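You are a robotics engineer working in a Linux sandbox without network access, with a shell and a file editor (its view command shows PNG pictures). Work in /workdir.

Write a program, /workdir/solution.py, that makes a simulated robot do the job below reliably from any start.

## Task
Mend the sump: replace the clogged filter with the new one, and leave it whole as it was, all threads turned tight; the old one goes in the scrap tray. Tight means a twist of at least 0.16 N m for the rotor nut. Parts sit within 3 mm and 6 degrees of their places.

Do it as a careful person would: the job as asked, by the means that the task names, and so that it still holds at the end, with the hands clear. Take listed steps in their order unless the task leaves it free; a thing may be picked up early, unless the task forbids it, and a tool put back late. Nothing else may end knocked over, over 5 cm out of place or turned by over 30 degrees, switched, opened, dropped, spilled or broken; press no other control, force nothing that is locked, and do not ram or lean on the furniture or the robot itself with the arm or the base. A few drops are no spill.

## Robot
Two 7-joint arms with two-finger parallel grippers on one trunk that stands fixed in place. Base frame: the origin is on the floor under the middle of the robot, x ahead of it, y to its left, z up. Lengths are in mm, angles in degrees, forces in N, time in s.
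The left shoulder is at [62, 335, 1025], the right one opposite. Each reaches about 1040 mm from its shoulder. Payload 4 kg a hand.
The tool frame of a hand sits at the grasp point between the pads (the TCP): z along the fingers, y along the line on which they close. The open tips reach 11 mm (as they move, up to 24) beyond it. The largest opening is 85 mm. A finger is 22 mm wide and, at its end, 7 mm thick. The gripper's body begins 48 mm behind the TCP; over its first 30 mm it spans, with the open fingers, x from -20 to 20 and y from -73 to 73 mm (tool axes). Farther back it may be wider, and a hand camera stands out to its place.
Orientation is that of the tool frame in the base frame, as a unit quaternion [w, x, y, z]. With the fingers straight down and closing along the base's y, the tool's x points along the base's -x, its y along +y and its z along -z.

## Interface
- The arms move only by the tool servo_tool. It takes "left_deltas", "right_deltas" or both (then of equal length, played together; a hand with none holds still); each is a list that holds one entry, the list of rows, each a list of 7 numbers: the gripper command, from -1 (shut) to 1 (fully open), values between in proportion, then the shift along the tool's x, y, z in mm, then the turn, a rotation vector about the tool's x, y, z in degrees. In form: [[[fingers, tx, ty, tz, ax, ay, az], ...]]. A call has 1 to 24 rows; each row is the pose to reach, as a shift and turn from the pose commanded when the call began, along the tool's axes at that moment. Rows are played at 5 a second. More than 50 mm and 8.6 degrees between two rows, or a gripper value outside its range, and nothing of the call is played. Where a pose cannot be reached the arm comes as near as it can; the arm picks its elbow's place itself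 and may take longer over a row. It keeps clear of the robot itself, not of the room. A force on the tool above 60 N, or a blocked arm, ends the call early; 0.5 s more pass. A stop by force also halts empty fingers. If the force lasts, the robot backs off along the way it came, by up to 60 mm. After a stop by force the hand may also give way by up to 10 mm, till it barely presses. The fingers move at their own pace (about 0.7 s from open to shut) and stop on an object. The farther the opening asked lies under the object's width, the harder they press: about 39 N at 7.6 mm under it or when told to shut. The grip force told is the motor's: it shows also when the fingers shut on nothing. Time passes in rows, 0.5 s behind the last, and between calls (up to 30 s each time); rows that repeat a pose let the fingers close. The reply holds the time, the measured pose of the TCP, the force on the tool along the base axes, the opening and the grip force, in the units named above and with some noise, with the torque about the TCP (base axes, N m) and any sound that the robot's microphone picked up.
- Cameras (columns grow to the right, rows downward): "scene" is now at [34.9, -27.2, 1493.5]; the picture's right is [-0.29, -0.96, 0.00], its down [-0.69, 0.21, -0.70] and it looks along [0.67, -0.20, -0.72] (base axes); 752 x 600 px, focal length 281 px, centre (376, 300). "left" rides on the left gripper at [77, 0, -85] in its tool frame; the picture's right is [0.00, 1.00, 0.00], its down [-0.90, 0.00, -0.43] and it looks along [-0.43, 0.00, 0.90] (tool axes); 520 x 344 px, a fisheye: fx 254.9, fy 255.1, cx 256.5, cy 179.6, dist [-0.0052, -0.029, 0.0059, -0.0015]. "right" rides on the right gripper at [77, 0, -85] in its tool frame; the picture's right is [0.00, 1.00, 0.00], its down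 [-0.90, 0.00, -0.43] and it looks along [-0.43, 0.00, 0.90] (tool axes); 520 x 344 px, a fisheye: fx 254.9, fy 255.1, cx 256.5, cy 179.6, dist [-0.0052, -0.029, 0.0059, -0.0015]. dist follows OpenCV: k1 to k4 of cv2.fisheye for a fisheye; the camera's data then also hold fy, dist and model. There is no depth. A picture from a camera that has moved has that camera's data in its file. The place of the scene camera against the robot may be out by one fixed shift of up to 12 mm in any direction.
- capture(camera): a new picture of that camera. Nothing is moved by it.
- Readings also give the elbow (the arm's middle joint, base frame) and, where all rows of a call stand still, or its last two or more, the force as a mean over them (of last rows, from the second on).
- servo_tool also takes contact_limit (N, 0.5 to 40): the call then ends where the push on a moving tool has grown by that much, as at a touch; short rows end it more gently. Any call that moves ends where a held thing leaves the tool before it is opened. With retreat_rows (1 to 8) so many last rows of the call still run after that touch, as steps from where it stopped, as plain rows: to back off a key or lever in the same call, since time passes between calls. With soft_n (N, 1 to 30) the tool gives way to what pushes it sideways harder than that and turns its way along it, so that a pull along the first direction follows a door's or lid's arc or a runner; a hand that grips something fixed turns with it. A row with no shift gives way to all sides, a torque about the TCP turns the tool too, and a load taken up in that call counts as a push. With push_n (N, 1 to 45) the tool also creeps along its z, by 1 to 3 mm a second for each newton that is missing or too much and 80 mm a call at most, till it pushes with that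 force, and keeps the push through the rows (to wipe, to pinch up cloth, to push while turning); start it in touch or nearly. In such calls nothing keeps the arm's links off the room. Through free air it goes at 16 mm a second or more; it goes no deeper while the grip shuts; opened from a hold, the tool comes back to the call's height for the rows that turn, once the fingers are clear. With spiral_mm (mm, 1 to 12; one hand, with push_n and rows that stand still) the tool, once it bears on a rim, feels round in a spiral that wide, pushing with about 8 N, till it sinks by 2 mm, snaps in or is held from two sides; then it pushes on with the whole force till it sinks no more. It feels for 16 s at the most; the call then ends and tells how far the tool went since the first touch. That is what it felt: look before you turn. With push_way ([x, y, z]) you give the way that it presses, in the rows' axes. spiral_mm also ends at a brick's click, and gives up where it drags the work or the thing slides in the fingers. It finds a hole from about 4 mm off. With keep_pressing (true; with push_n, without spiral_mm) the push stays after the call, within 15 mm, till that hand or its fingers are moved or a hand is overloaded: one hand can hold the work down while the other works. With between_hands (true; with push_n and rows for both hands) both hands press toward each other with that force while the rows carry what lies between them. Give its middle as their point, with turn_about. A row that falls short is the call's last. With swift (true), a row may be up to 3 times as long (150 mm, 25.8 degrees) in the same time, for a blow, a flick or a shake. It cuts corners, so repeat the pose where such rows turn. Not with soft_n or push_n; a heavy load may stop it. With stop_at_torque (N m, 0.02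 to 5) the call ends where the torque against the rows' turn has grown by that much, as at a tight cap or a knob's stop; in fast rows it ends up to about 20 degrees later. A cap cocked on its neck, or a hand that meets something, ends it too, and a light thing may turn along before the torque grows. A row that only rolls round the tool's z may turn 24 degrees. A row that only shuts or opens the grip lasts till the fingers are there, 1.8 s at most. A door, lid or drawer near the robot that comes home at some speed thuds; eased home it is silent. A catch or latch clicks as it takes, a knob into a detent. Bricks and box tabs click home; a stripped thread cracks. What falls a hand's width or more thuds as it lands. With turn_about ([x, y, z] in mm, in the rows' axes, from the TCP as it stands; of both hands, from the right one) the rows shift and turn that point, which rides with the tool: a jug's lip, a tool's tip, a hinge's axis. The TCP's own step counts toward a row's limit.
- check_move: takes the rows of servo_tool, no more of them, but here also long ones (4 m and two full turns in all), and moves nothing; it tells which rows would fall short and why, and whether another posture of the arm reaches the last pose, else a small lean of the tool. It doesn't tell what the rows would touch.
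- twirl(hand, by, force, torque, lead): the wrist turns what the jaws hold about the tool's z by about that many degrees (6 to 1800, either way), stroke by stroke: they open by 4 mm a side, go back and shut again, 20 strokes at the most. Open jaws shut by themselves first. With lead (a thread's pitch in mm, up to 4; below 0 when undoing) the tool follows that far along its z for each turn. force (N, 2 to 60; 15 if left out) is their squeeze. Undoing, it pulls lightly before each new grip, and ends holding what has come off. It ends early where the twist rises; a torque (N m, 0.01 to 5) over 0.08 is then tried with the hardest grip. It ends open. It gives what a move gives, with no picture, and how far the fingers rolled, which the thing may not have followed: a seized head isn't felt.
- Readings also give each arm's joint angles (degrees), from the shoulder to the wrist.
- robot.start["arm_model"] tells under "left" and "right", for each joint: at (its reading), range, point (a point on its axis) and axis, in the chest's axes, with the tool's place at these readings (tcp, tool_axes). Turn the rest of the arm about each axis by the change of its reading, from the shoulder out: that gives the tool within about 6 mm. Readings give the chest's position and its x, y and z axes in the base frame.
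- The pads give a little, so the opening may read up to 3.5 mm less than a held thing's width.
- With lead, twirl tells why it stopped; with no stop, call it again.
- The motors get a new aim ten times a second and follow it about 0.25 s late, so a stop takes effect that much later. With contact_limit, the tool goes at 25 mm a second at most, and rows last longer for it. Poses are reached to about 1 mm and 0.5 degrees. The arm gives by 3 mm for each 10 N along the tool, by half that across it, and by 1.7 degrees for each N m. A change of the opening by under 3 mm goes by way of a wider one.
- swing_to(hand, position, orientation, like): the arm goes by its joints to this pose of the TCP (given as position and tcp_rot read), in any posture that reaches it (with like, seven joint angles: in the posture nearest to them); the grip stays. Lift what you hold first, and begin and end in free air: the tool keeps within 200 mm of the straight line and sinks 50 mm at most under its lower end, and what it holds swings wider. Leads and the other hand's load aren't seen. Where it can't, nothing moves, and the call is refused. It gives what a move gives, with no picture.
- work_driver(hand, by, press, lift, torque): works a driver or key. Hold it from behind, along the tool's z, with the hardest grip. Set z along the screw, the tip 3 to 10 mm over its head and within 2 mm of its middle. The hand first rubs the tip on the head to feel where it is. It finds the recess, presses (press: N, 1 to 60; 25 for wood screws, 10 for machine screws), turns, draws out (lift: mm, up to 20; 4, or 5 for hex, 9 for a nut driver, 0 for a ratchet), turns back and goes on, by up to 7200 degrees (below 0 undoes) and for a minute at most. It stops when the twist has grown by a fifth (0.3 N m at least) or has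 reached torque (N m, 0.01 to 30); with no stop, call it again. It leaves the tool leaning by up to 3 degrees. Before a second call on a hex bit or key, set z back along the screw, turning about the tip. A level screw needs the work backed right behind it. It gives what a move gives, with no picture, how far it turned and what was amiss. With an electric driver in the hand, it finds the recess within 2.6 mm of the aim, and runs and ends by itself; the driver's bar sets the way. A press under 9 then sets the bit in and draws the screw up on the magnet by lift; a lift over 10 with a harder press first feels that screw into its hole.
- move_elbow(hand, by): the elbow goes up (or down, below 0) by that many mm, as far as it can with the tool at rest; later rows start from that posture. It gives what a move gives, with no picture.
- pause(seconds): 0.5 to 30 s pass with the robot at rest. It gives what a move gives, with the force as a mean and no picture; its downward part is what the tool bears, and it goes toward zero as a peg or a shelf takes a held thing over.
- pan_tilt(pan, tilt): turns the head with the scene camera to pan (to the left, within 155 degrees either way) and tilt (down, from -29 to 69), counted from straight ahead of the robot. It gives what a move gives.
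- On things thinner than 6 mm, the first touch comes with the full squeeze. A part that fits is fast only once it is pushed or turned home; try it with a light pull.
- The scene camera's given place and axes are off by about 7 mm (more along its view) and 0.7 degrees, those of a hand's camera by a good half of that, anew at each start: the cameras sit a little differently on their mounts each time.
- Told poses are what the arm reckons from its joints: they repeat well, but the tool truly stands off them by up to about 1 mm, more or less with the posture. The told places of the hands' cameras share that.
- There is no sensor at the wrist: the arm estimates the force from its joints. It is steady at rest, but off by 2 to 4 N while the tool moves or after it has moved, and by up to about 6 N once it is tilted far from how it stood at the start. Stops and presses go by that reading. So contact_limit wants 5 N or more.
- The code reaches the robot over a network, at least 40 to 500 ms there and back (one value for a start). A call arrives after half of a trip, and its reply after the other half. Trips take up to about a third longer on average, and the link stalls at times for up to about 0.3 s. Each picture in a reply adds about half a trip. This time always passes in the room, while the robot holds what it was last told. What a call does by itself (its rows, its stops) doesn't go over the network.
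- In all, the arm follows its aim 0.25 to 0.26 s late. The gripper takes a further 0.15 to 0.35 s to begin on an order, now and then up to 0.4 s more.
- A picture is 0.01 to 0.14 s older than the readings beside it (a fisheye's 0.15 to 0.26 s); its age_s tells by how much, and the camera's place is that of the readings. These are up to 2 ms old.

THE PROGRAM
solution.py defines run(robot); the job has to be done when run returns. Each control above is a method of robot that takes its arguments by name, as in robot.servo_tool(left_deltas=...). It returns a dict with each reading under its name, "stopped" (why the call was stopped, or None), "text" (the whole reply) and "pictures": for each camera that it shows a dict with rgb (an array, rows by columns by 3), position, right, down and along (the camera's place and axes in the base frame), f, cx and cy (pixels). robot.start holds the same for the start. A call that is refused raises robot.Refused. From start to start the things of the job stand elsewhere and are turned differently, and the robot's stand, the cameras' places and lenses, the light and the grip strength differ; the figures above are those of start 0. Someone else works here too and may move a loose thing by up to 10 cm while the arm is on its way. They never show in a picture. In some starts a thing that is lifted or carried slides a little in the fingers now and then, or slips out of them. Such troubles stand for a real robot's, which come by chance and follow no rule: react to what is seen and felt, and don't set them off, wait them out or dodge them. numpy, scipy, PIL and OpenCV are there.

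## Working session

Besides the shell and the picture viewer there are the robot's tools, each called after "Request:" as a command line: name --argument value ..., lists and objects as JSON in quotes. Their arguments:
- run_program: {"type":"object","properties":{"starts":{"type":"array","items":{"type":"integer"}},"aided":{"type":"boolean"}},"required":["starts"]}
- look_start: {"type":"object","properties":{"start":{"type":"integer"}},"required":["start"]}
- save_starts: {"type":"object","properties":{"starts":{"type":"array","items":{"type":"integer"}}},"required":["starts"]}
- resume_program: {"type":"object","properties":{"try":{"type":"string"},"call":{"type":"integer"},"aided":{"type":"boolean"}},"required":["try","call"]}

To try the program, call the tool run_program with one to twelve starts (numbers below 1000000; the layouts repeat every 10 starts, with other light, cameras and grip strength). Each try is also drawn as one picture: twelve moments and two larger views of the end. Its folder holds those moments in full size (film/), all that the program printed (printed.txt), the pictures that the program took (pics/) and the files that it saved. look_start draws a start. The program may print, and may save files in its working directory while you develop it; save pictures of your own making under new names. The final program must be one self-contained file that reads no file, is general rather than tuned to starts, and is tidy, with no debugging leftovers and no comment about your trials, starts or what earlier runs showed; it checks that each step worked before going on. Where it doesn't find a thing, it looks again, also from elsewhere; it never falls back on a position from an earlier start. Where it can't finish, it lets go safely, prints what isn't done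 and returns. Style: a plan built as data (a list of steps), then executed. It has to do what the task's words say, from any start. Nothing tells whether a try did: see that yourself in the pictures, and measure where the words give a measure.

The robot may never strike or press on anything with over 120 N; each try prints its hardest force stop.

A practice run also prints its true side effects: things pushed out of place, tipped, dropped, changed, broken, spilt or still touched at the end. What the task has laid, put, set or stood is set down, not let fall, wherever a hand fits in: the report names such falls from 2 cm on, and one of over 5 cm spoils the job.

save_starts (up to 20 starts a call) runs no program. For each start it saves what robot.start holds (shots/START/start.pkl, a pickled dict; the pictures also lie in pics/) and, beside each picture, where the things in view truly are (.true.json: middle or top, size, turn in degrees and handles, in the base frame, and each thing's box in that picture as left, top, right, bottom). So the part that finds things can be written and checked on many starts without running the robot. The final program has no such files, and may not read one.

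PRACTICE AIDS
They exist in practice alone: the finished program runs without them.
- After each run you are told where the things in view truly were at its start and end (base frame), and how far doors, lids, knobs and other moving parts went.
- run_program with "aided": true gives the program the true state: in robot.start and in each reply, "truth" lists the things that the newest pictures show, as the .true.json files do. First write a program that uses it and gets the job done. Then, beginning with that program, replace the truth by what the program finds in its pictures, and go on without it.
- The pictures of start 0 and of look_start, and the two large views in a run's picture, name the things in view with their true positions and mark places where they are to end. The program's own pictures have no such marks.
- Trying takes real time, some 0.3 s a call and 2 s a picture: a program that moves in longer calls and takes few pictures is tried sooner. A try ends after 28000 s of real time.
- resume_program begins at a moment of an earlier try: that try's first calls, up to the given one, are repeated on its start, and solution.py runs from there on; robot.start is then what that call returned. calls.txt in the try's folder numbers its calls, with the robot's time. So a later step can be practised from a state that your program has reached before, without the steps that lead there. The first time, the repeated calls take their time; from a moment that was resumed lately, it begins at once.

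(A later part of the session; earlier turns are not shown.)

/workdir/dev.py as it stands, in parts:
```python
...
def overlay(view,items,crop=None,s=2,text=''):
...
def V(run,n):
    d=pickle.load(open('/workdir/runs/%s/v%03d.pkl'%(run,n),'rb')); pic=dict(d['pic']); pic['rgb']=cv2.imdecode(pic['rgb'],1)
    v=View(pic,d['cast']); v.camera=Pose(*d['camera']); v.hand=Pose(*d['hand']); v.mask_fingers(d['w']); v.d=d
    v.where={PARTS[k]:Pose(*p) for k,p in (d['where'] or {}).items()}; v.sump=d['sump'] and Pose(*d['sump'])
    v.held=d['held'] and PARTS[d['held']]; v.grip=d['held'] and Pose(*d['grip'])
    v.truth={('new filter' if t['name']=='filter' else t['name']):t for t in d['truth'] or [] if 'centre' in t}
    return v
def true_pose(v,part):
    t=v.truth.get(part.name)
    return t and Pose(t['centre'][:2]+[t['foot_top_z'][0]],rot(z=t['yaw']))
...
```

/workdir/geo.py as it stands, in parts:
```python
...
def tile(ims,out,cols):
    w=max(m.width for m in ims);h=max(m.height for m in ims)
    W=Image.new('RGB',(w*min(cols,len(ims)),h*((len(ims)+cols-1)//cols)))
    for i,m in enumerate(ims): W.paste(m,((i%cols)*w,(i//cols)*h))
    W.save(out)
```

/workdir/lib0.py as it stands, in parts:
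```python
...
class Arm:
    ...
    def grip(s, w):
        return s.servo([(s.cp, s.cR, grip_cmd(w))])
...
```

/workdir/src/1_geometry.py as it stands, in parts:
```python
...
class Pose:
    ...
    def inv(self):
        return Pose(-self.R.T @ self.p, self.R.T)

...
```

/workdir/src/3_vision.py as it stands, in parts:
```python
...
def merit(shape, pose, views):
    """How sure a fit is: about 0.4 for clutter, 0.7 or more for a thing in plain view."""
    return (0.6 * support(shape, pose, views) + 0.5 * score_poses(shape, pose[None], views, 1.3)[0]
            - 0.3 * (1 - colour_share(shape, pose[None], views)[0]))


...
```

```bash
cd /workdir; ./hl 014_start11 175; grep -c TROUBLE runs/014*/log.txt; grep -h STOP runs/014_start3/log.txt | cut -c1-260
```

```text
 18   39.0 SUMP [ 667.2 -155.4  739.8] y-89.8 t0.0 [-1.6  3.7 -8.1] TRUE [668.0, -155.0, 819.0] y-90.0 t0 z809.0
 20   58.4 SEE new filter 1.20 [ 832.6 -106.   740. ] y-10.0 t0.0 TRUE [833.0, -105.0, 771.0] y54.0 t0 z740.0 0.0s
 22   62.9 SEE scrap tray 1.08 [ 681.8 -486.   739.9] y112.9 t0.0 TRUE [681.0, -485.0, 757.0] y-67.0 t0 z740.0 0.0s
 24   68.0 SEE rotor nut 1.11 [ 667.5 -200.1  864.8] y-89.8 t0.0 TRUE [668.0, -200.0, 874.0] y-90.0 t0 z865.0 0.0s
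 24   68.0 PLAN rotor nut on the bench lean 0 open 48 wind 0 -> [ 757.2 -395.4  739.8] y0.0 t0.0 wind 6 0.1s
 26   70.0 SEE rotor nut 1.12 [ 667.3 -200.   864.8] y12.0 t0.0 TRUE [668.0, -200.0, 874.0] y-90.0 t0 z865.0 0.0s
 42  322.5 INHAND rotor nut 0.98 d [1.2 0.  0.8] rot [-0.   1.3 -0. ] [ 779.8 -269.8  756.4] y112.8 t1.4 TRUE [780.0, -270.0, 764.0] y0.0 t1 z756.0
 44  327.5 INHAND rotor nut 0.97 d [1.2 0.  1. ] rot [-0.   1.4 -0. ] [ 757.5 -395.6  752.2] y-0.0 t1.5 TRUE [758.0, -395.0, 760.0] y-113.0 t1 z751.0
 49  334.9 SEE rotor nut 1.20 [ 759.5 -394.9  741.3] y0.0 t0.5 TRUE [759.0, -395.0, 748.0] y-113.0 t0 z740.0 0.0s
 49  334.9 PUT on the bench True
 52  340.6 SEE spray rotor 0.92 [ 667.5 -200.5  841.8] y-89.9 t0.0 TRUE [668.0, -200.0, 853.0] y-90.0 t0 z842.0 0.1s
 52  340.6 PLAN spray rotor on the bench lean 0 open 58 wind 78 -> [ 712.2 -335.4  739.8] y-165.0 t0.0 wind 16 0.1s
 54  344.9 SEE spray rotor 0.94 [ 667.5 -199.9  841.9] y-89.9 t0.0 TRUE [668.0, -200.0, 853.0] y-90.0 t0 z842.0 0.1s
 64  363.8 INHAND spray rotor 0.85 d [ 0.5  0.  -0.3] rot [ 0.  -0.5 -0. ] [ 712.3 -335.9  760.4] y-165.0 t0.1 TRUE [713.0, -336.0, 771.0] y-165.0 t1 z759.0
 69  372.6 SEE spray rotor 1.08 [ 714.  -335.6  739.9] y-165.0 t0.3 TRUE [714.0, -335.0, 751.0] y-165.0 t0 z740.0 0.0s
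 69  372.6 PUT on the bench True
 72  378.6 SEE blue basket 1.16 [ 667.6 -109.9  771.8] y-89.8 t0.0 TRUE [668.0, -110.0, 802.0] y-90.0 t0 z772.0 0.1s
 72  378.6 PLAN blue basket on the bench lean 0 open 42 wind 0 -> [ 667.2 -635.4  739.8] y-30.0 t0.0 wind -3 0.3s
 74  380.5 SEE blue basket 1.15 [ 667.2 -110.2  771.8] y19.9 t0.0 TRUE [668.0, -110.0, 802.0] y-90.0 t0 z772.0 0.0s
 86  402.9 INHAND blue basket 0.88 d [ 0.5 -0.  -0.4] rot [ 0.  -0.2 -0. ] [ 773.5 -251.6  755.4] y3.2 t0.3 TRUE [775.0, -251.0, 786.0] y-107.0 t0 z755.0
 89  413.3 INHAND blue basket 0.86 d [ 0.7 -0.  -0.6] rot [ 0. -0. -0.] [ 715.4 -587.6  755.6] y-24.3 t0.2 TRUE [717.0, -587.0, 786.0] y-134.0 t0 z755.0
 91  416.1 INHAND blue basket 0.91 d [ 0.7 -0.  -0.4] rot [ 0.  -0.2 -0. ] [ 667.7 -635.5  754.4] y-30.0 t0.5 TRUE [669.0, -635.0, 785.0] y-140.0 t0 z754.0
 96  424.1 SEE blue basket 0.95 [ 668.9 -635.6  739.8] y-30.3 t0.4 TRUE [670.0, -636.0, 770.0] y-140.0 t0 z740.0 0.0s
 96  424.1 PUT on the bench True
 98  429.8 SEE flat strainer 0.87 [ 667.  -155.1  808.8] y-89.9 t0.0 TRUE [668.0, -155.0, 819.0] y-90.0 t0 z809.0 0.1s
 98  429.8 PLAN flat strainer on the bench lean 0 open 56 wind 75 -> [652.2  54.6 739.8] y180.0 t0.0 wind -33 0.1s
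100  433.6 SEE flat strainer 0.87 [ 667.2 -154.7  808.9] y-89.8 t0.0 TRUE [668.0, -155.0, 819.0] y-90.0 t0 z809.0 0.1s
110  456.6 INHAND flat strainer 0.98 d [ 0.7 -0.  -0.9] rot [-0.  -1.  -0.2] [651.5  54.9 759.2] y-179.7 t1.1 TRUE [651.0, 55.0, 769.0] y-180.0 t0 z758.0
115  464.8 SEE flat strainer 1.13 [653.   55.1 740. ] y-179.6 t0.2 TRUE [653.0, 55.0, 750.0] y-180.0 t0 z740.0 0.0s
115  464.8 PUT on the bench True
118  469.6 SEE clogged filter 1.15 [ 667.7 -109.8  745.8] y-89.8 t0.0 TRUE [668.0, -110.0, 777.0] y-90.0 t0 z746.0 0.0s
118  469.6 PLAN clogged filter in the scrap tray lean 0 open 68 wind 30 -> [ 681.8 -486.   743.9] y-37.1 t0.0 wind 7 0.1s
120  472.2 SEE clogged filter 1.13 [ 667.9 -110.   745.9] y19.9 t0.0 TRUE [668.0, -110.0, 777.0] y-90.0 t0 z746.0 0.0s
131  497.2 INHAND clogged filter 0.84 d [ 3.8  0.  -1.6] rot [-0.   1.4 -0. ] [ 684.8 -486.5  760.3] y-36.7 t1.1 TRUE [683.0, -486.0, 790.0] y-146.0 t0 z759.0
131  497.2 SEE scrap tray 0.96 [ 681.2 -486.7  739.9] y113.2 t0.0 TRUE [681.0, -485.0, 757.0] y-67.0 t0 z740.0 0.0s
137  505.5 SEE clogged filter 1.03 [ 681.9 -487.1  745.6] y-37.1 t0.9 TRUE [681.0, -487.0, 775.0] y-147.0 t0 z744.0 0.0s
137  505.5 PUT in the scrap tray True
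139  510.2 SEE new filter 0.95 [877.5 -58.9 739.9] y-10.0 t0.0 TRUE [878.0, -58.0, 771.0] y54.0 t0 z740.0 0.8s
139  510.2 PLAN new filter in the sump lean 32 open 68 wind 0 -> [ 667.  -110.4  745.8] y-74.8 t0.0 wind -109 0.1s
141  513.4 SEE new filter 1.21 [877. -59. 740.] y18.3 t0.0 TRUE [878.0, -58.0, 771.0] y54.0 t0 z740.0 0.0s
151  531.4 INHAND new filter 0.72 d [6.5 0.  2.7] rot [-0.   5.5 -0. ] [ 666.7 -116.7  798.6] y-74.4 t5.5 TRUE [666.0, -111.0, 828.0] y-39.0 t0 z797.0
152  532.8 INSERT new filter [ 667.  -110.4  745.8] y-74.8 t0.0 hand [ 665.4 -103.9  816.4]
157  538.4 INHAND new filter 0.80 d [ 3.7  0.  -0.2] rot [-0.   2.6  0. ] [ 668.  -112.9  791.5] y-74.9 t2.6 TRUE [667.0, -107.0, 820.0] y-40.0 t6 z785.0
161  550.0 INHAND new filter 0.84 d [-0.4  0.  -0.1] rot [-0.  -0.5  0. ] [ 668.8 -116.5  749.9] y-74.6 t5.2 TRUE [669.0, -110.0, 778.0] y-40.0 t3 z746.0
167  573.7 SEE new filter 1.04 [ 668.6 -109.5  745.9] y-72.4 t0.0 TRUE [669.0, -109.0, 777.0] y-37.0 t0 z746.0 0.0s
167  573.7 PUT in the sump True
169  579.0 SEE flat strainer 1.16 [653.   55.2 740.1] y-179.6 t0.2 TRUE [653.0, 55.0, 750.0] y-180.0 t0 z740.0 0.0s
169  579.0 PLAN flat strainer in the sump lean 0 open 56 wind -33 -> [ 667.2 -155.4  808.8] y-89.8 t0.0 wind 75 0.0s
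171  582.1 SEE flat strainer 1.13 [652.9  55.  740.3] y-179.6 t0.2 TRUE [653.0, 55.0, 750.0] y-180.0 t0 z740.0 0.0s
180  601.3 INHAND flat strainer 0.87 d [ 1.3  0.  -0.5] rot [-0.  -0.3 -0. ] [ 666.9 -154.1  887.6] y-89.7 t0.2 TRUE [667.0, -154.0, 897.0] y-90.0 t0 z886.0
180  601.3 INSERT flat strainer [ 667.2 -155.4  808.8] y-89.8 t0.0 hand [ 667.2 -159.8  835.7]
188  616.9 SEE flat strainer 0.85 [ 667.4 -154.6  808.9] y-89.7 t0.0 TRUE [668.0, -154.0, 819.0] y-90.0 t0 z809.0 0.1s
188  616.9 PUT in the sump True
191  624.5 SEE blue basket 1.16 [ 669.  -635.9  739.7] y-30.3 t0.4 TRUE [670.0, -636.0, 770.0] y-140.0 t0 z740.0 0.0s
191  624.5 PLAN blue basket in the sump lean 0 open 42 wind 0 -> [ 667.  -110.4  771.8] y15.2 t0.0 wind -5 0.1s
193  626.2 SEE blue basket 1.11 [ 669.1 -635.9  739.8] y-27.0 t0.4 TRUE [670.0, -636.0, 770.0] y-140.0 t0 z740.0 0.0s
203  644.9 INHAND blue basket 0.88 d [ 0.1 -0.  -0.1] rot [ 0.  -0.7 -0. ] [ 766.7 -454.3  755.4] y-11.1 t0.6 TRUE [768.0, -454.0, 786.0] y-125.0 t1 z755.0
208  663.1 INHAND blue basket 0.89 d [-0.4 -0.   0.8] rot [ 0.  -0.7 -0. ] [ 665.9 -110.9  817.4] y15.5 t1.1 TRUE [668.0, -110.0, 849.0] y-99.0 t1 z818.0
208  663.1 INSERT blue basket [ 667.  -110.4  771.8] y15.2 t0.0 hand [ 666.8 -110.6  839.9]
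215  675.5 SEE blue basket 1.15 [ 667.4 -110.4  771.8] y15.3 t0.0 TRUE [668.0, -110.0, 802.0] y-99.0 t0 z772.0 0.0s
215  675.5 PUT in the sump True
218  680.6 SEE spray rotor 1.13 [ 713.7 -335.9  739.8] y-165.1 t0.3 TRUE [714.0, -335.0, 751.0] y-165.0 t0 z740.0 0.0s
218  680.6 PLAN spray rotor in the sump lean 0 open 58 wind 16 -> [ 667.4 -200.4  841.8] y-89.8 t0.0 wind 78 0.0s
220  683.2 SEE spray rotor 1.09 [ 713.8 -335.5  739.9] y-165.1 t0.3 TRUE [714.0, -335.0, 751.0] y-165.0 t0 z740.0 0.0s
231  702.3 INHAND spray rotor 0.79 d [0.4 0.  0.1] rot [ 0.  -1.1 -0.1] [ 667.1 -200.1  886.6] y-90.0 t1.3 TRUE [668.0, -199.0, 898.0] y-90.0 t0 z886.0
231  702.3 INSERT spray rotor [ 667.4 -200.4  841.8] y-89.8 t0.0 hand [ 667.5 -200.3  868.1]
237  713.5 SEE spray rotor 0.92 [ 667.8 -200.1  841.8] y-89.5 t0.0 TRUE [668.0, -200.0, 853.0] y-90.0 t0 z842.0 0.1s
237  713.5 PUT in the sump True
240  718.8 SEE rotor nut 1.18 [ 759.2 -394.6  741.3] y0.0 t0.5 TRUE [759.0, -395.0, 748.0] y-113.0 t0 z740.0 0.0s
240  718.8 PLAN rotor nut in the sump lean 0 open 48 wind 0 -> [ 667.4 -200.4  864.8] y15.2 t0.0 wind 3 0.0s
242  720.7 SEE rotor nut 1.17 [ 759.5 -395.1  741.2] y-5.5 t0.5 TRUE [759.0, -395.0, 748.0] y-113.0 t0 z740.0 0.0s
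249  733.3 INHAND rotor nut 0.96 d [ 1.1 -0.   0.6] rot [-0.   0.9  0. ] [ 784.4 -288.8  752.9] y5.0 t1.1 TRUE [784.0, -288.0, 761.0] y-106.0 t1 z752.0
252  740.9 INHAND rotor nut 0.95 d [ 0.5 -0.   1.2] rot [-0.   0.5  0. ] [ 666.9 -200.3  884.9] y15.0 t0.7 TRUE [667.0, -200.0, 893.0] y-96.0 t1 z884.0
252  740.9 INSERT rotor nut [ 667.4 -200.4  864.8] y15.2 t0.0 hand [ 667.2 -200.4  893.6]
259  750.3 SEE rotor nut 1.16 [ 667.8 -200.2  872.9] y15.0 t0.0 TRUE [668.0, -200.0, 881.0] y-96.0 t0 z873.0 0.0s
259  750.3 PUT in the sump True
259  750.3 PLAN rotor nut in the sump lean 0 open 48 wind 0 -> [ 667.4 -200.4  864.8] y15.2 t0.0 wind 3 0.0s
261  751.8 SEE rotor nut 1.15 [ 667.4 -200.4  872.5] y11.9 t0.0 TRUE [668.0, -200.0, 881.0] y-96.0 t0 z873.0 0.1s
274  962.5 SEE spray rotor 0.75 [ 667.7 -200.4  841.8] y-89.5 t0.0 TRUE [668.0, -200.0, 853.0] y-90.0 t0 z842.0 1.3s
276  967.5 SEE spray rotor 0.73 [ 667.4 -200.   841.8] y-89.5 t0.0 TRUE [668.0, -200.0, 853.0] y-90.0 t0 z842.0 1.4s
279  975.4 SEE spray rotor 0.71 [ 667.7 -200.9  841.8] y-89.4 t0.0 TRUE [668.0, -200.0, 853.0] y-90.0 t0 z842.0 1.5s
279  975.4 SEE spray rotor 0.71 [ 667.6 -200.5  841.7] y-89.5 t0.0 TRUE [668.0, -200.0, 853.0] y-90.0 t0 z842.0 4.8s
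281  988.1 SEE clogged filter 1.07 [ 682.1 -487.4  745.8] y-37.1 t1.2 TRUE [681.0, -487.0, 775.0] y-147.0 t0 z744.0 0.0s
282  993.0 END
runs/014_start0/log.txt:0
runs/014_start11/log.txt:0
runs/014_start12/log.txt:0
runs/014_start3/log.txt:0
 36  316.6    . twirl  {'hand': 'right', 'by': -720, 'force': 30, 'lead': -1.25} [667.8, -149.1, 906.9] F [1.0, -1.0, -1.4] w 29.4 q [4, 55, -35, 51, 29, 80, 155] STOP: it has come off its thread and is still held  
 47  339.0    . servo_tool 8 {'contact_limit': 7.0} [713.4, -509.9, 768.4] F [0.8, -1.4, 0.9] w 29.4 q [-16, 66, -1, 45, 0, 69, 0] STOP: stopped in row 8 (right hand): the force on the tool changed by as much as was asked; the commanded pose now lies on the ro
 48  340.9    . servo_tool 4 {'contact_limit': 7.0} [714.8, -510.1, 768.5] F [1.8, -1.0, 0.7] w 29.4 q [-16, 66, -1, 45, 0, 68, 0] STOP: stopped in row 4 (right hand): the force on the tool changed by as much as was asked; the commanded pose now lies on the ro
 69  381.6    . servo_tool 11 {'contact_limit': 7.0} [714.1, -435.0, 765.9] F [0.7, -1.1, 1.1] w 41.9 q [-11, 64, -3, 52, 3, 64, 8] STOP: stopped in row 11 (right hand): the force on the tool changed by as much as was asked; the commanded pose now lies on the 
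108  455.1    . servo_tool 11 {'contact_limit': 7.0} [663.8, -314.1, 766.1] F [0.0, -0.4, 0.6] w 40.0 q [1, 56, -1, 70, 1, 54, -2] STOP: stopped in row 11 (right hand): the force on the tool changed by as much as was asked; the commanded pose now lies on the r
109  456.5    . servo_tool 4 {'contact_limit': 7.0} [664.6, -314.4, 765.8] F [1.0, -1.0, -0.5] w 40.0 q [1, 56, -1, 70, 1, 54, -2] STOP: stopped in row 4 (right hand): the force on the tool changed by as much as was asked; the commanded pose now lies on the ro
132  502.9    . servo_tool 10 {'contact_limit': 7.0} [664.2, -609.5, 817.0] F [0.9, -0.6, 2.1] w 50.9 q [-24, 62, 2, 47, -2, 72, 2] STOP: stopped in row 10 (right hand): the force on the tool changed by as much as was asked; the commanded pose now lies on the 
133  504.4    . servo_tool 4 {'contact_limit': 7.0} [665.3, -609.8, 816.5] F [0.3, -0.7, 1.6] w 50.9 q [-24, 62, 2, 47, -2, 72, 2] STOP: stopped in row 4 (right hand): the force on the tool changed by as much as was asked; the commanded pose now lies on the ro
153  540.8    . servo_tool 23 {'contact_limit': 7.0} [666.7, -62.4, 816.0] F [1.1, -1.7, 1.1] w 51.2 q [14, 52, -14, 73, 6, 42, 21] STOP: stopped in row 23 (right hand): the force on the tool changed by as much as was asked; the commanded pose now lies on the 
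174  582.5    . servo_tool 10 {'contact_limit': 7.0} [668.8, -109.5, 835.9] F [0.7, -1.2, 0.8] w 40.0 q [13, 58, -17, 53, 15, 71, 63] STOP: stopped in row 10 (right hand): the force on the tool changed by as much as was asked; the commanded pose now lies on th
175  583.8    . servo_tool 3 {'contact_limit': 7.0} [668.8, -109.5, 835.9] F [2.2, -0.8, 0.7] w 40.0 q [13, 58, -17, 53, 15, 71, 63] STOP: stopped in row 3 (right hand): the force on the tool changed by as much as was asked; the commanded pose now lies on the 
194  616.9    . servo_tool 21 {'contact_limit': 7.0} [668.5, -59.5, 840.4] F [1.0, -0.9, 1.6] w 25.6 q [22, 60, -5, 46, 4, 74, 4] STOP: stopped in row 21 (right hand): the force on the tool changed by as much as was asked; the commanded pose now lies on the ro
217  659.7    . servo_tool 21 {'contact_limit': 7.0} [668.7, -148.6, 891.3] F [0.9, -1.7, -0.1] w 41.9 q [10, 53, -15, 53, 10, 75, 71] STOP: stopped in row 12 (right hand): the force on the tool changed by as much as was asked; the commanded pose now lies on t
218  662.8    . servo_tool 12 {'contact_limit': 7.0} [668.4, -148.5, 869.6] F [0.3, -3.1, 0.2] w 41.9 q [10, 54, -15, 56, 11, 71, 70] STOP: stopped in row 12 (right hand): the force on the tool changed by as much as was asked; the commanded pose now lies on th
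219  664.2    . servo_tool 3 {'contact_limit': 7.0} [668.4, -148.5, 869.6] F [1.2, -3.0, 0.9] w 41.9 q [10, 54, -15, 56, 11, 71, 70] STOP: stopped in row 3 (right hand): the force on the tool changed by as much as was asked; the commanded pose now lies on the 
238  699.6    . servo_tool 11 {'contact_limit': 7.0} [669.1, -149.4, 901.0] F [1.0, -0.6, 1.1] w 29.4 q [17, 51, 2, 53, -2, 75, 0] STOP: stopped in row 8 (right hand): the force on the tool changed by as much as was asked; the commanded pose now lies on the ro
239  701.0    . servo_tool 6 {'contact_limit': 7.0} [669.1, -149.3, 901.0] F [0.4, -0.8, 1.6] w 29.4 q [17, 51, 2, 53, -2, 76, 1] STOP: stopped in row 4 (right hand): the force on the tool changed by as much as was asked; the commanded pose now lies on the row
253  908.0    . twirl  {'hand': 'right', 'by': 720, 'force': 30, 'lead': 1.25, 'torque': 0.35} [668.1, -149.3, 895.3] F [2.0, -1.4, 1.2] w 44.8 q [15, 52, -3, 53, 3, 75, -5] STOP: the twist at the wrist rose to the torque asked for  
254  920.3    . twirl  {'hand': 'right', 'by': 60, 'force': 30, 'lead': 1.25, 'torque': 0.35} [668.0, -149.4, 895.4] F [1.3, -0.4, -0.1] w 44.8 q [15, 52, -3, 54, 3, 75, -5] STOP: the twist at the wrist rose to the torque asked for  
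```

View /workdir/runs/014_start11/film.png

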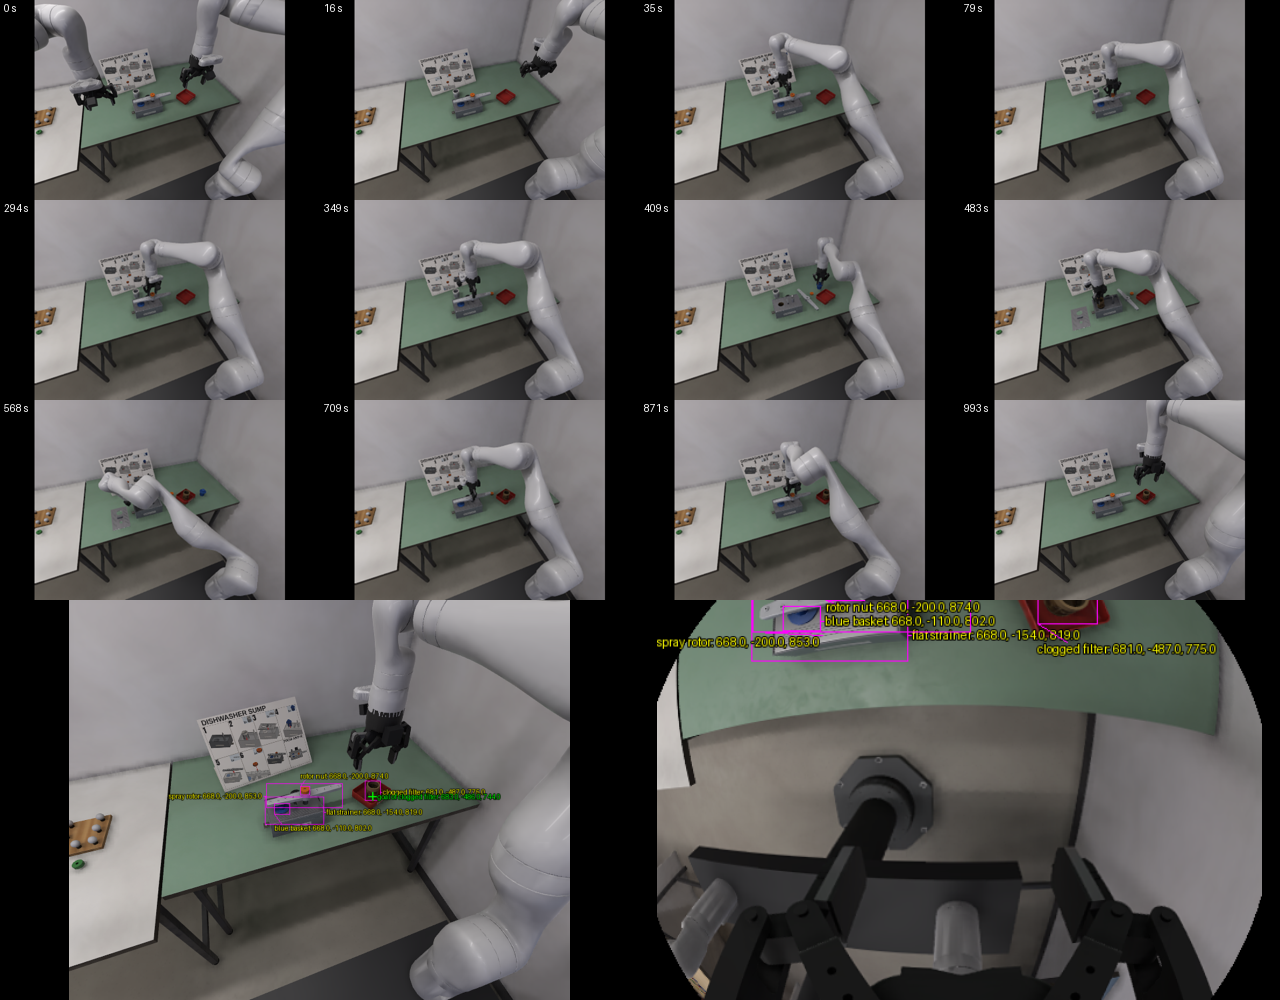

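```bash
cd /workdir && grep -h "INHAND.*filter" runs/014*/log.txt runs/013*/log.txt | cut -c1-175; cat > t10.py <<'E'
from dev import *
ims=[]
for run,n in [('014_start11',151),('014_start11',157),('014_start11',131)]:
    v=V(run,n); p=v.held; tp=true_pose(v,p); est=v.hand@v.grip.inv()
    ims+=[overlay(v,[],(130,80,390,344),2.5,'%s %d'%(run,n)),overlay(v,[(p.shape,tp)],(130,80,390,344),2.5,'true %.2f'%merit(p.shape,tp,[v])),overlay(v,[(p.shape,est)],(130,80,390,344),2.5,'est %.2f'%merit(p.shape,est,[v]))]
tile(ims,'v/a.png',3)
E
python3 t10.py
```

```text
126  496.6 INHAND clogged filter 0.85 d [ 2.9  0.1 -1.6] rot [0. 1. 0.] [ 776.6 -305.5  757.9] y-6.0 t1.3 TRUE [775.0, -308.0, 788.0] y-112.0 t0 z757.0
128  501.5 INHAND clogged filter 0.80 d [ 0.1  0.  -0.1] rot [ 0.  -0.1  0. ] [ 768.9 -429.7  756.3] y-30.3 t0.6 TRUE [767.0, -431.0, 786.0] y-136.0 t0 z755.0
130  507.5 INHAND clogged filter 0.84 d [-0.1  0.1  0.1] rot [ 0. -0. -0.] [ 711.1 -559.4  758. ] y-52.8 t0.1 TRUE [709.0, -560.0, 788.0] y-159.0 t1 z756.0
147  537.9 INHAND new filter 0.74 d [ 0.6  0.1 -0.5] rot [ 0.  -0.4  0. ] [ 667.  -158.2  798.3] y45.5 t0.5 TRUE [667.0, -159.0, 829.0] y147.0 t0 z798.0
131  497.2 INHAND clogged filter 0.84 d [ 3.8  0.  -1.6] rot [-0.   1.4 -0. ] [ 684.8 -486.5  760.3] y-36.7 t1.1 TRUE [683.0, -486.0, 790.0] y-146.0 t0 z759.0
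151  531.4 INHAND new filter 0.72 d [6.5 0.  2.7] rot [-0.   5.5 -0. ] [ 666.7 -116.7  798.6] y-74.4 t5.5 TRUE [666.0, -111.0, 828.0] y-39.0 t0 z797.0
157  538.4 INHAND new filter 0.80 d [ 3.7  0.  -0.2] rot [-0.   2.6  0. ] [ 668.  -112.9  791.5] y-74.9 t2.6 TRUE [667.0, -107.0, 820.0] y-40.0 t6 z785.0
161  550.0 INHAND new filter 0.84 d [-0.4  0.  -0.1] rot [-0.  -0.5  0. ] [ 668.8 -116.5  749.9] y-74.6 t5.2 TRUE [669.0, -110.0, 778.0] y-40.0 t3 z746.0
119  504.6 INHAND clogged filter 1.03 d [ 3.3 -0.  -0.8] rot [-0.   1.9 -0. ] [ 779.2 -262.9  756.3] y-6.5 t1.6 TRUE [778.0, -263.0, 786.0] y-116.0 t3 z753.0
121  509.3 INHAND clogged filter 0.94 d [ 0.2 -0.  -0. ] rot [-0.   0.1 -0. ] [ 761.8 -384.3  756.6] y-20.4 t2.0 TRUE [761.0, -384.0, 787.0] y-130.0 t4 z753.0
124  517.3 INHAND clogged filter 0.97 d [-2.6 -0.  -0.4] rot [ 0.  -2.4  0. ] [ 854.2 -570.7  756.4] y-43.3 t2.6 TRUE [855.0, -571.0, 787.0] y-153.0 t2 z755.0
141  549.4 INHAND new filter 0.92 d [ 0.8 -0.  -0.7] rot [-0.   0.1 -0. ] [724.2  45.1 753.1] y40.4 t0.2 TRUE [723.0, 45.0, 784.0] y32.0 t0 z753.0
144  557.2 INHAND new filter 0.80 d [ 0.8 -0.  -0.7] rot [-0.   0.1 -0. ] [ 668.2 -111.5  797.5] y45.5 t0.2 TRUE [667.0, -111.0, 828.0] y37.0 t0 z797.0
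127  488.1 INHAND clogged filter 0.87 d [ 1.6 -0.   3.5] rot [0.  0.7 0. ] [ 759.6 -265.4  753.3] y-6.3 t0.7 TRUE [757.0, -266.0, 783.0] y-122.0 t0 z752.0
131  499.9 INHAND clogged filter 0.85 d [ 0.3  0.  -0. ] rot [-0.   0.2  0. ] [ 665.8 -609.8  758.6] y-53.8 t0.1 TRUE [663.0, -609.0, 788.0] y-170.0 t1 z757.0
150  533.1 INHAND new filter 0.79 d [ 0.   0.  -0.6] rot [-0.   0.1  0. ] [668.5 -60.1 797.3] y45.4 t0.1 TRUE [668.0, -61.0, 827.0] y-124.0 t0 z796.0
109  468.2 INHAND clogged filter 0.84 d [ 2.  0. -1.] rot [ 0.   0.5 -0. ] [ 710.8 -556.8  816.2] y-52.4 t0.2 TRUE [709.0, -557.0, 847.0] y-159.0 t0 z816.0
111  469.8 INHAND clogged filter 0.83 d [ 0.4  0.  -0.3] rot [ 0.   0.1 -0. ] [ 709.  -557.9  815.9] y-52.8 t0.3 TRUE [707.0, -558.0, 846.0] y-159.0 t0 z815.0
129  503.8 INHAND new filter 0.75 d [ 0.8  0.  -0.8] rot [ 0.  -0.4  0. ] [ 667.  -158.7  798.1] y45.1 t0.3 TRUE [667.0, -160.0, 829.0] y146.0 t0 z798.0
112  451.8 INHAND clogged filter 0.81 d [ 1.9  0.  -1.7] rot [0.  1.1 0. ] [ 683.8 -485.6  818.8] y-36.6 t0.9 TRUE [681.0, -485.0, 848.0] y-146.0 t0 z816.0
114  453.5 INHAND clogged filter 0.83 d [-0.1  0.1  0.1] rot [0. 0. 0.] [ 681.3 -486.3  817.4] y-37.1 t0.2 TRUE [679.0, -486.0, 846.0] y-147.0 t1 z814.0
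133  488.4 INHAND new filter 0.79 d [ 0.7  0.1 -1.2] rot [ 0.  -0.2 -0. ] [ 667.7 -109.2  800. ] y60.2 t0.3 TRUE [667.0, -109.0, 829.0] y98.0 t0 z798.0
108  476.3 INHAND clogged filter 0.70 d [-0.1  0.1 -1.6] rot [ 0.  -0.9 -0. ] [ 854.1 -569.2  818.1] y-45.1 t1.0 TRUE [855.0, -570.0, 849.0] y-155.0 t0 z818.0
125  510.8 INHAND new filter 0.77 d [ 1.6  0.1 -1.3] rot [-0. -0.  0.] [ 666.9 -108.9  797.4] y45.1 t0.2 TRUE [667.0, -110.0, 828.0] y36.0 t0 z797.0
127  512.1 INHAND new filter 0.77 d [ 0.1  0.1 -0.1] rot [-0.  0. -0.] [ 667.7 -109.2  797.1] y45.6 t0.3 TRUE [668.0, -110.0, 828.0] y37.0 t0 z797.0
107  467.8 INHAND clogged filter 0.93 d [ 0.1 -0.1 -0.7] rot [-0.  -0.8  0. ] [ 829.1 -566.1  815.2] y-57.8 t0.8 TRUE [830.0, -566.0, 847.0] y-163.0 t0 z816.0
128  505.0 INHAND new filter 0.74 d [-0.7 -0.1 -0.2] rot [ 0.  -0.8  0. ] [ 667.  -160.7  795.3] y45.1 t0.5 TRUE [668.0, -160.0, 828.0] y58.0 t0 z796.0
107  443.4 INHAND clogged filter 0.78 d [ 3.6 -0.  -0.7] rot [-0.   1.4 -0. ] [ 703.5 -748.3  818.6] y-76.3 t1.2 TRUE [702.0, -746.0, 848.0] y-178.0 t0 z817.0
109  444.9 INHAND clogged filter 0.83 d [ 0. -0. -0.] rot [-0. -0. -0.] [ 701.4 -745.7  817.3] y-76.4 t0.3 TRUE [701.0, -744.0, 846.0] y-178.0 t1 z815.0
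128  480.4 INHAND new filter 0.75 d [ 0.3 -0.1 -0.5] rot [ 0.  -1.5 -0. ] [ 668.3 -211.4  797.8] y44.7 t1.3 TRUE [669.0, -210.0, 828.0] y114.0 t0 z797.0
110  475.1 INHAND clogged filter 0.88 d [ 3.6  0.  -0.2] rot [0.  1.9 0. ] [ 776.6 -703.5  818. ] y-71.5 t1.7 TRUE [774.0, -702.0, 848.0] y-177.0 t0 z817.0
112  477.1 INHAND clogged filter 0.96 d [ 0.2  0.1 -0.1] rot [-0.   0.1  0. ] [ 774.2 -704.1  816.9] y-71.5 t0.4 TRUE [773.0, -703.0, 846.0] y-177.0 t2 z814.0
129  511.4 INHAND new filter 0.77 d [ 0.7  0.  -0.2] rot [ 0.  -0.4  0. ] [ 666.9 -159.4  797.8] y45.5 t0.7 TRUE [667.0, -160.0, 828.0] y8.0 t0 z797.0
116  491.2 INHAND clogged filter 0.71 d [ 1.6  0.1 -1.1] rot [ 0.   0.6 -0. ] [ 682.4 -504.1  819. ] y-50.2 t0.7 TRUE [680.0, -504.0, 849.0] y-158.0 t0 z818.0
118  492.9 INHAND clogged filter 0.75 d [-0.3  0.1  0.2] rot [ 0.  -0.3 -0. ] [ 682.  -504.8  817. ] y-49.7 t0.3 TRUE [680.0, -505.0, 847.0] y-158.0 t1 z816.0
137  531.0 INHAND new filter 0.77 d [ 0.5  0.1 -1.6] rot [-0. -1.  0.] [ 716.8 -108.9  798.1] y60.3 t1.0 TRUE [717.0, -109.0, 828.0] y-105.0 t1 z796.0
115  479.4 INHAND clogged filter 0.67 d [ 2.   0.1 -1.3] rot [ 0.  1. -0.] [ 730.5 -549.   818.1] y-54.5 t1.1 TRUE [729.0, -549.0, 848.0] y-160.0 t0 z817.0
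117  481.1 INHAND clogged filter 0.61 d [ 0.2  0.1 -0. ] rot [-0.   0.2  0. ] [ 730.  -548.9  816.6] y-54.4 t0.3 TRUE [728.0, -549.0, 847.0] y-160.0 t1 z815.0
137  520.8 INHAND new filter 0.70 d [-0.6  0.1 -0.1] rot [ 0.  -0.5  0. ] [ 666.5 -158.7  797.1] y45.7 t0.7 TRUE [667.0, -159.0, 828.0] y-140.0 t0 z797.0
112  473.0 INHAND clogged filter 0.65 d [ 1.   0.1 -1.2] rot [-0.   1.1 -0. ] [ 733.8 -598.5  818. ] y-45.0 t1.1 TRUE [731.0, -598.0, 848.0] y-151.0 t0 z817.0
132  509.8 INHAND new filter 0.76 d [-2.1  0.1 -0.1] rot [ 0.  -0.8 -0. ] [ 667.9 -160.6  796.8] y45.3 t0.9 TRUE [667.0, -160.0, 829.0] y174.0 t0 z798.0
134  511.4 INHAND new filter 0.74 d [-0.1  0.1  0. ] rot [ 0.  -0.1  0. ] [ 668.1 -160.6  797.4] y45.8 t0.2 TRUE [668.0, -160.0, 829.0] y174.0 t1 z798.0
```

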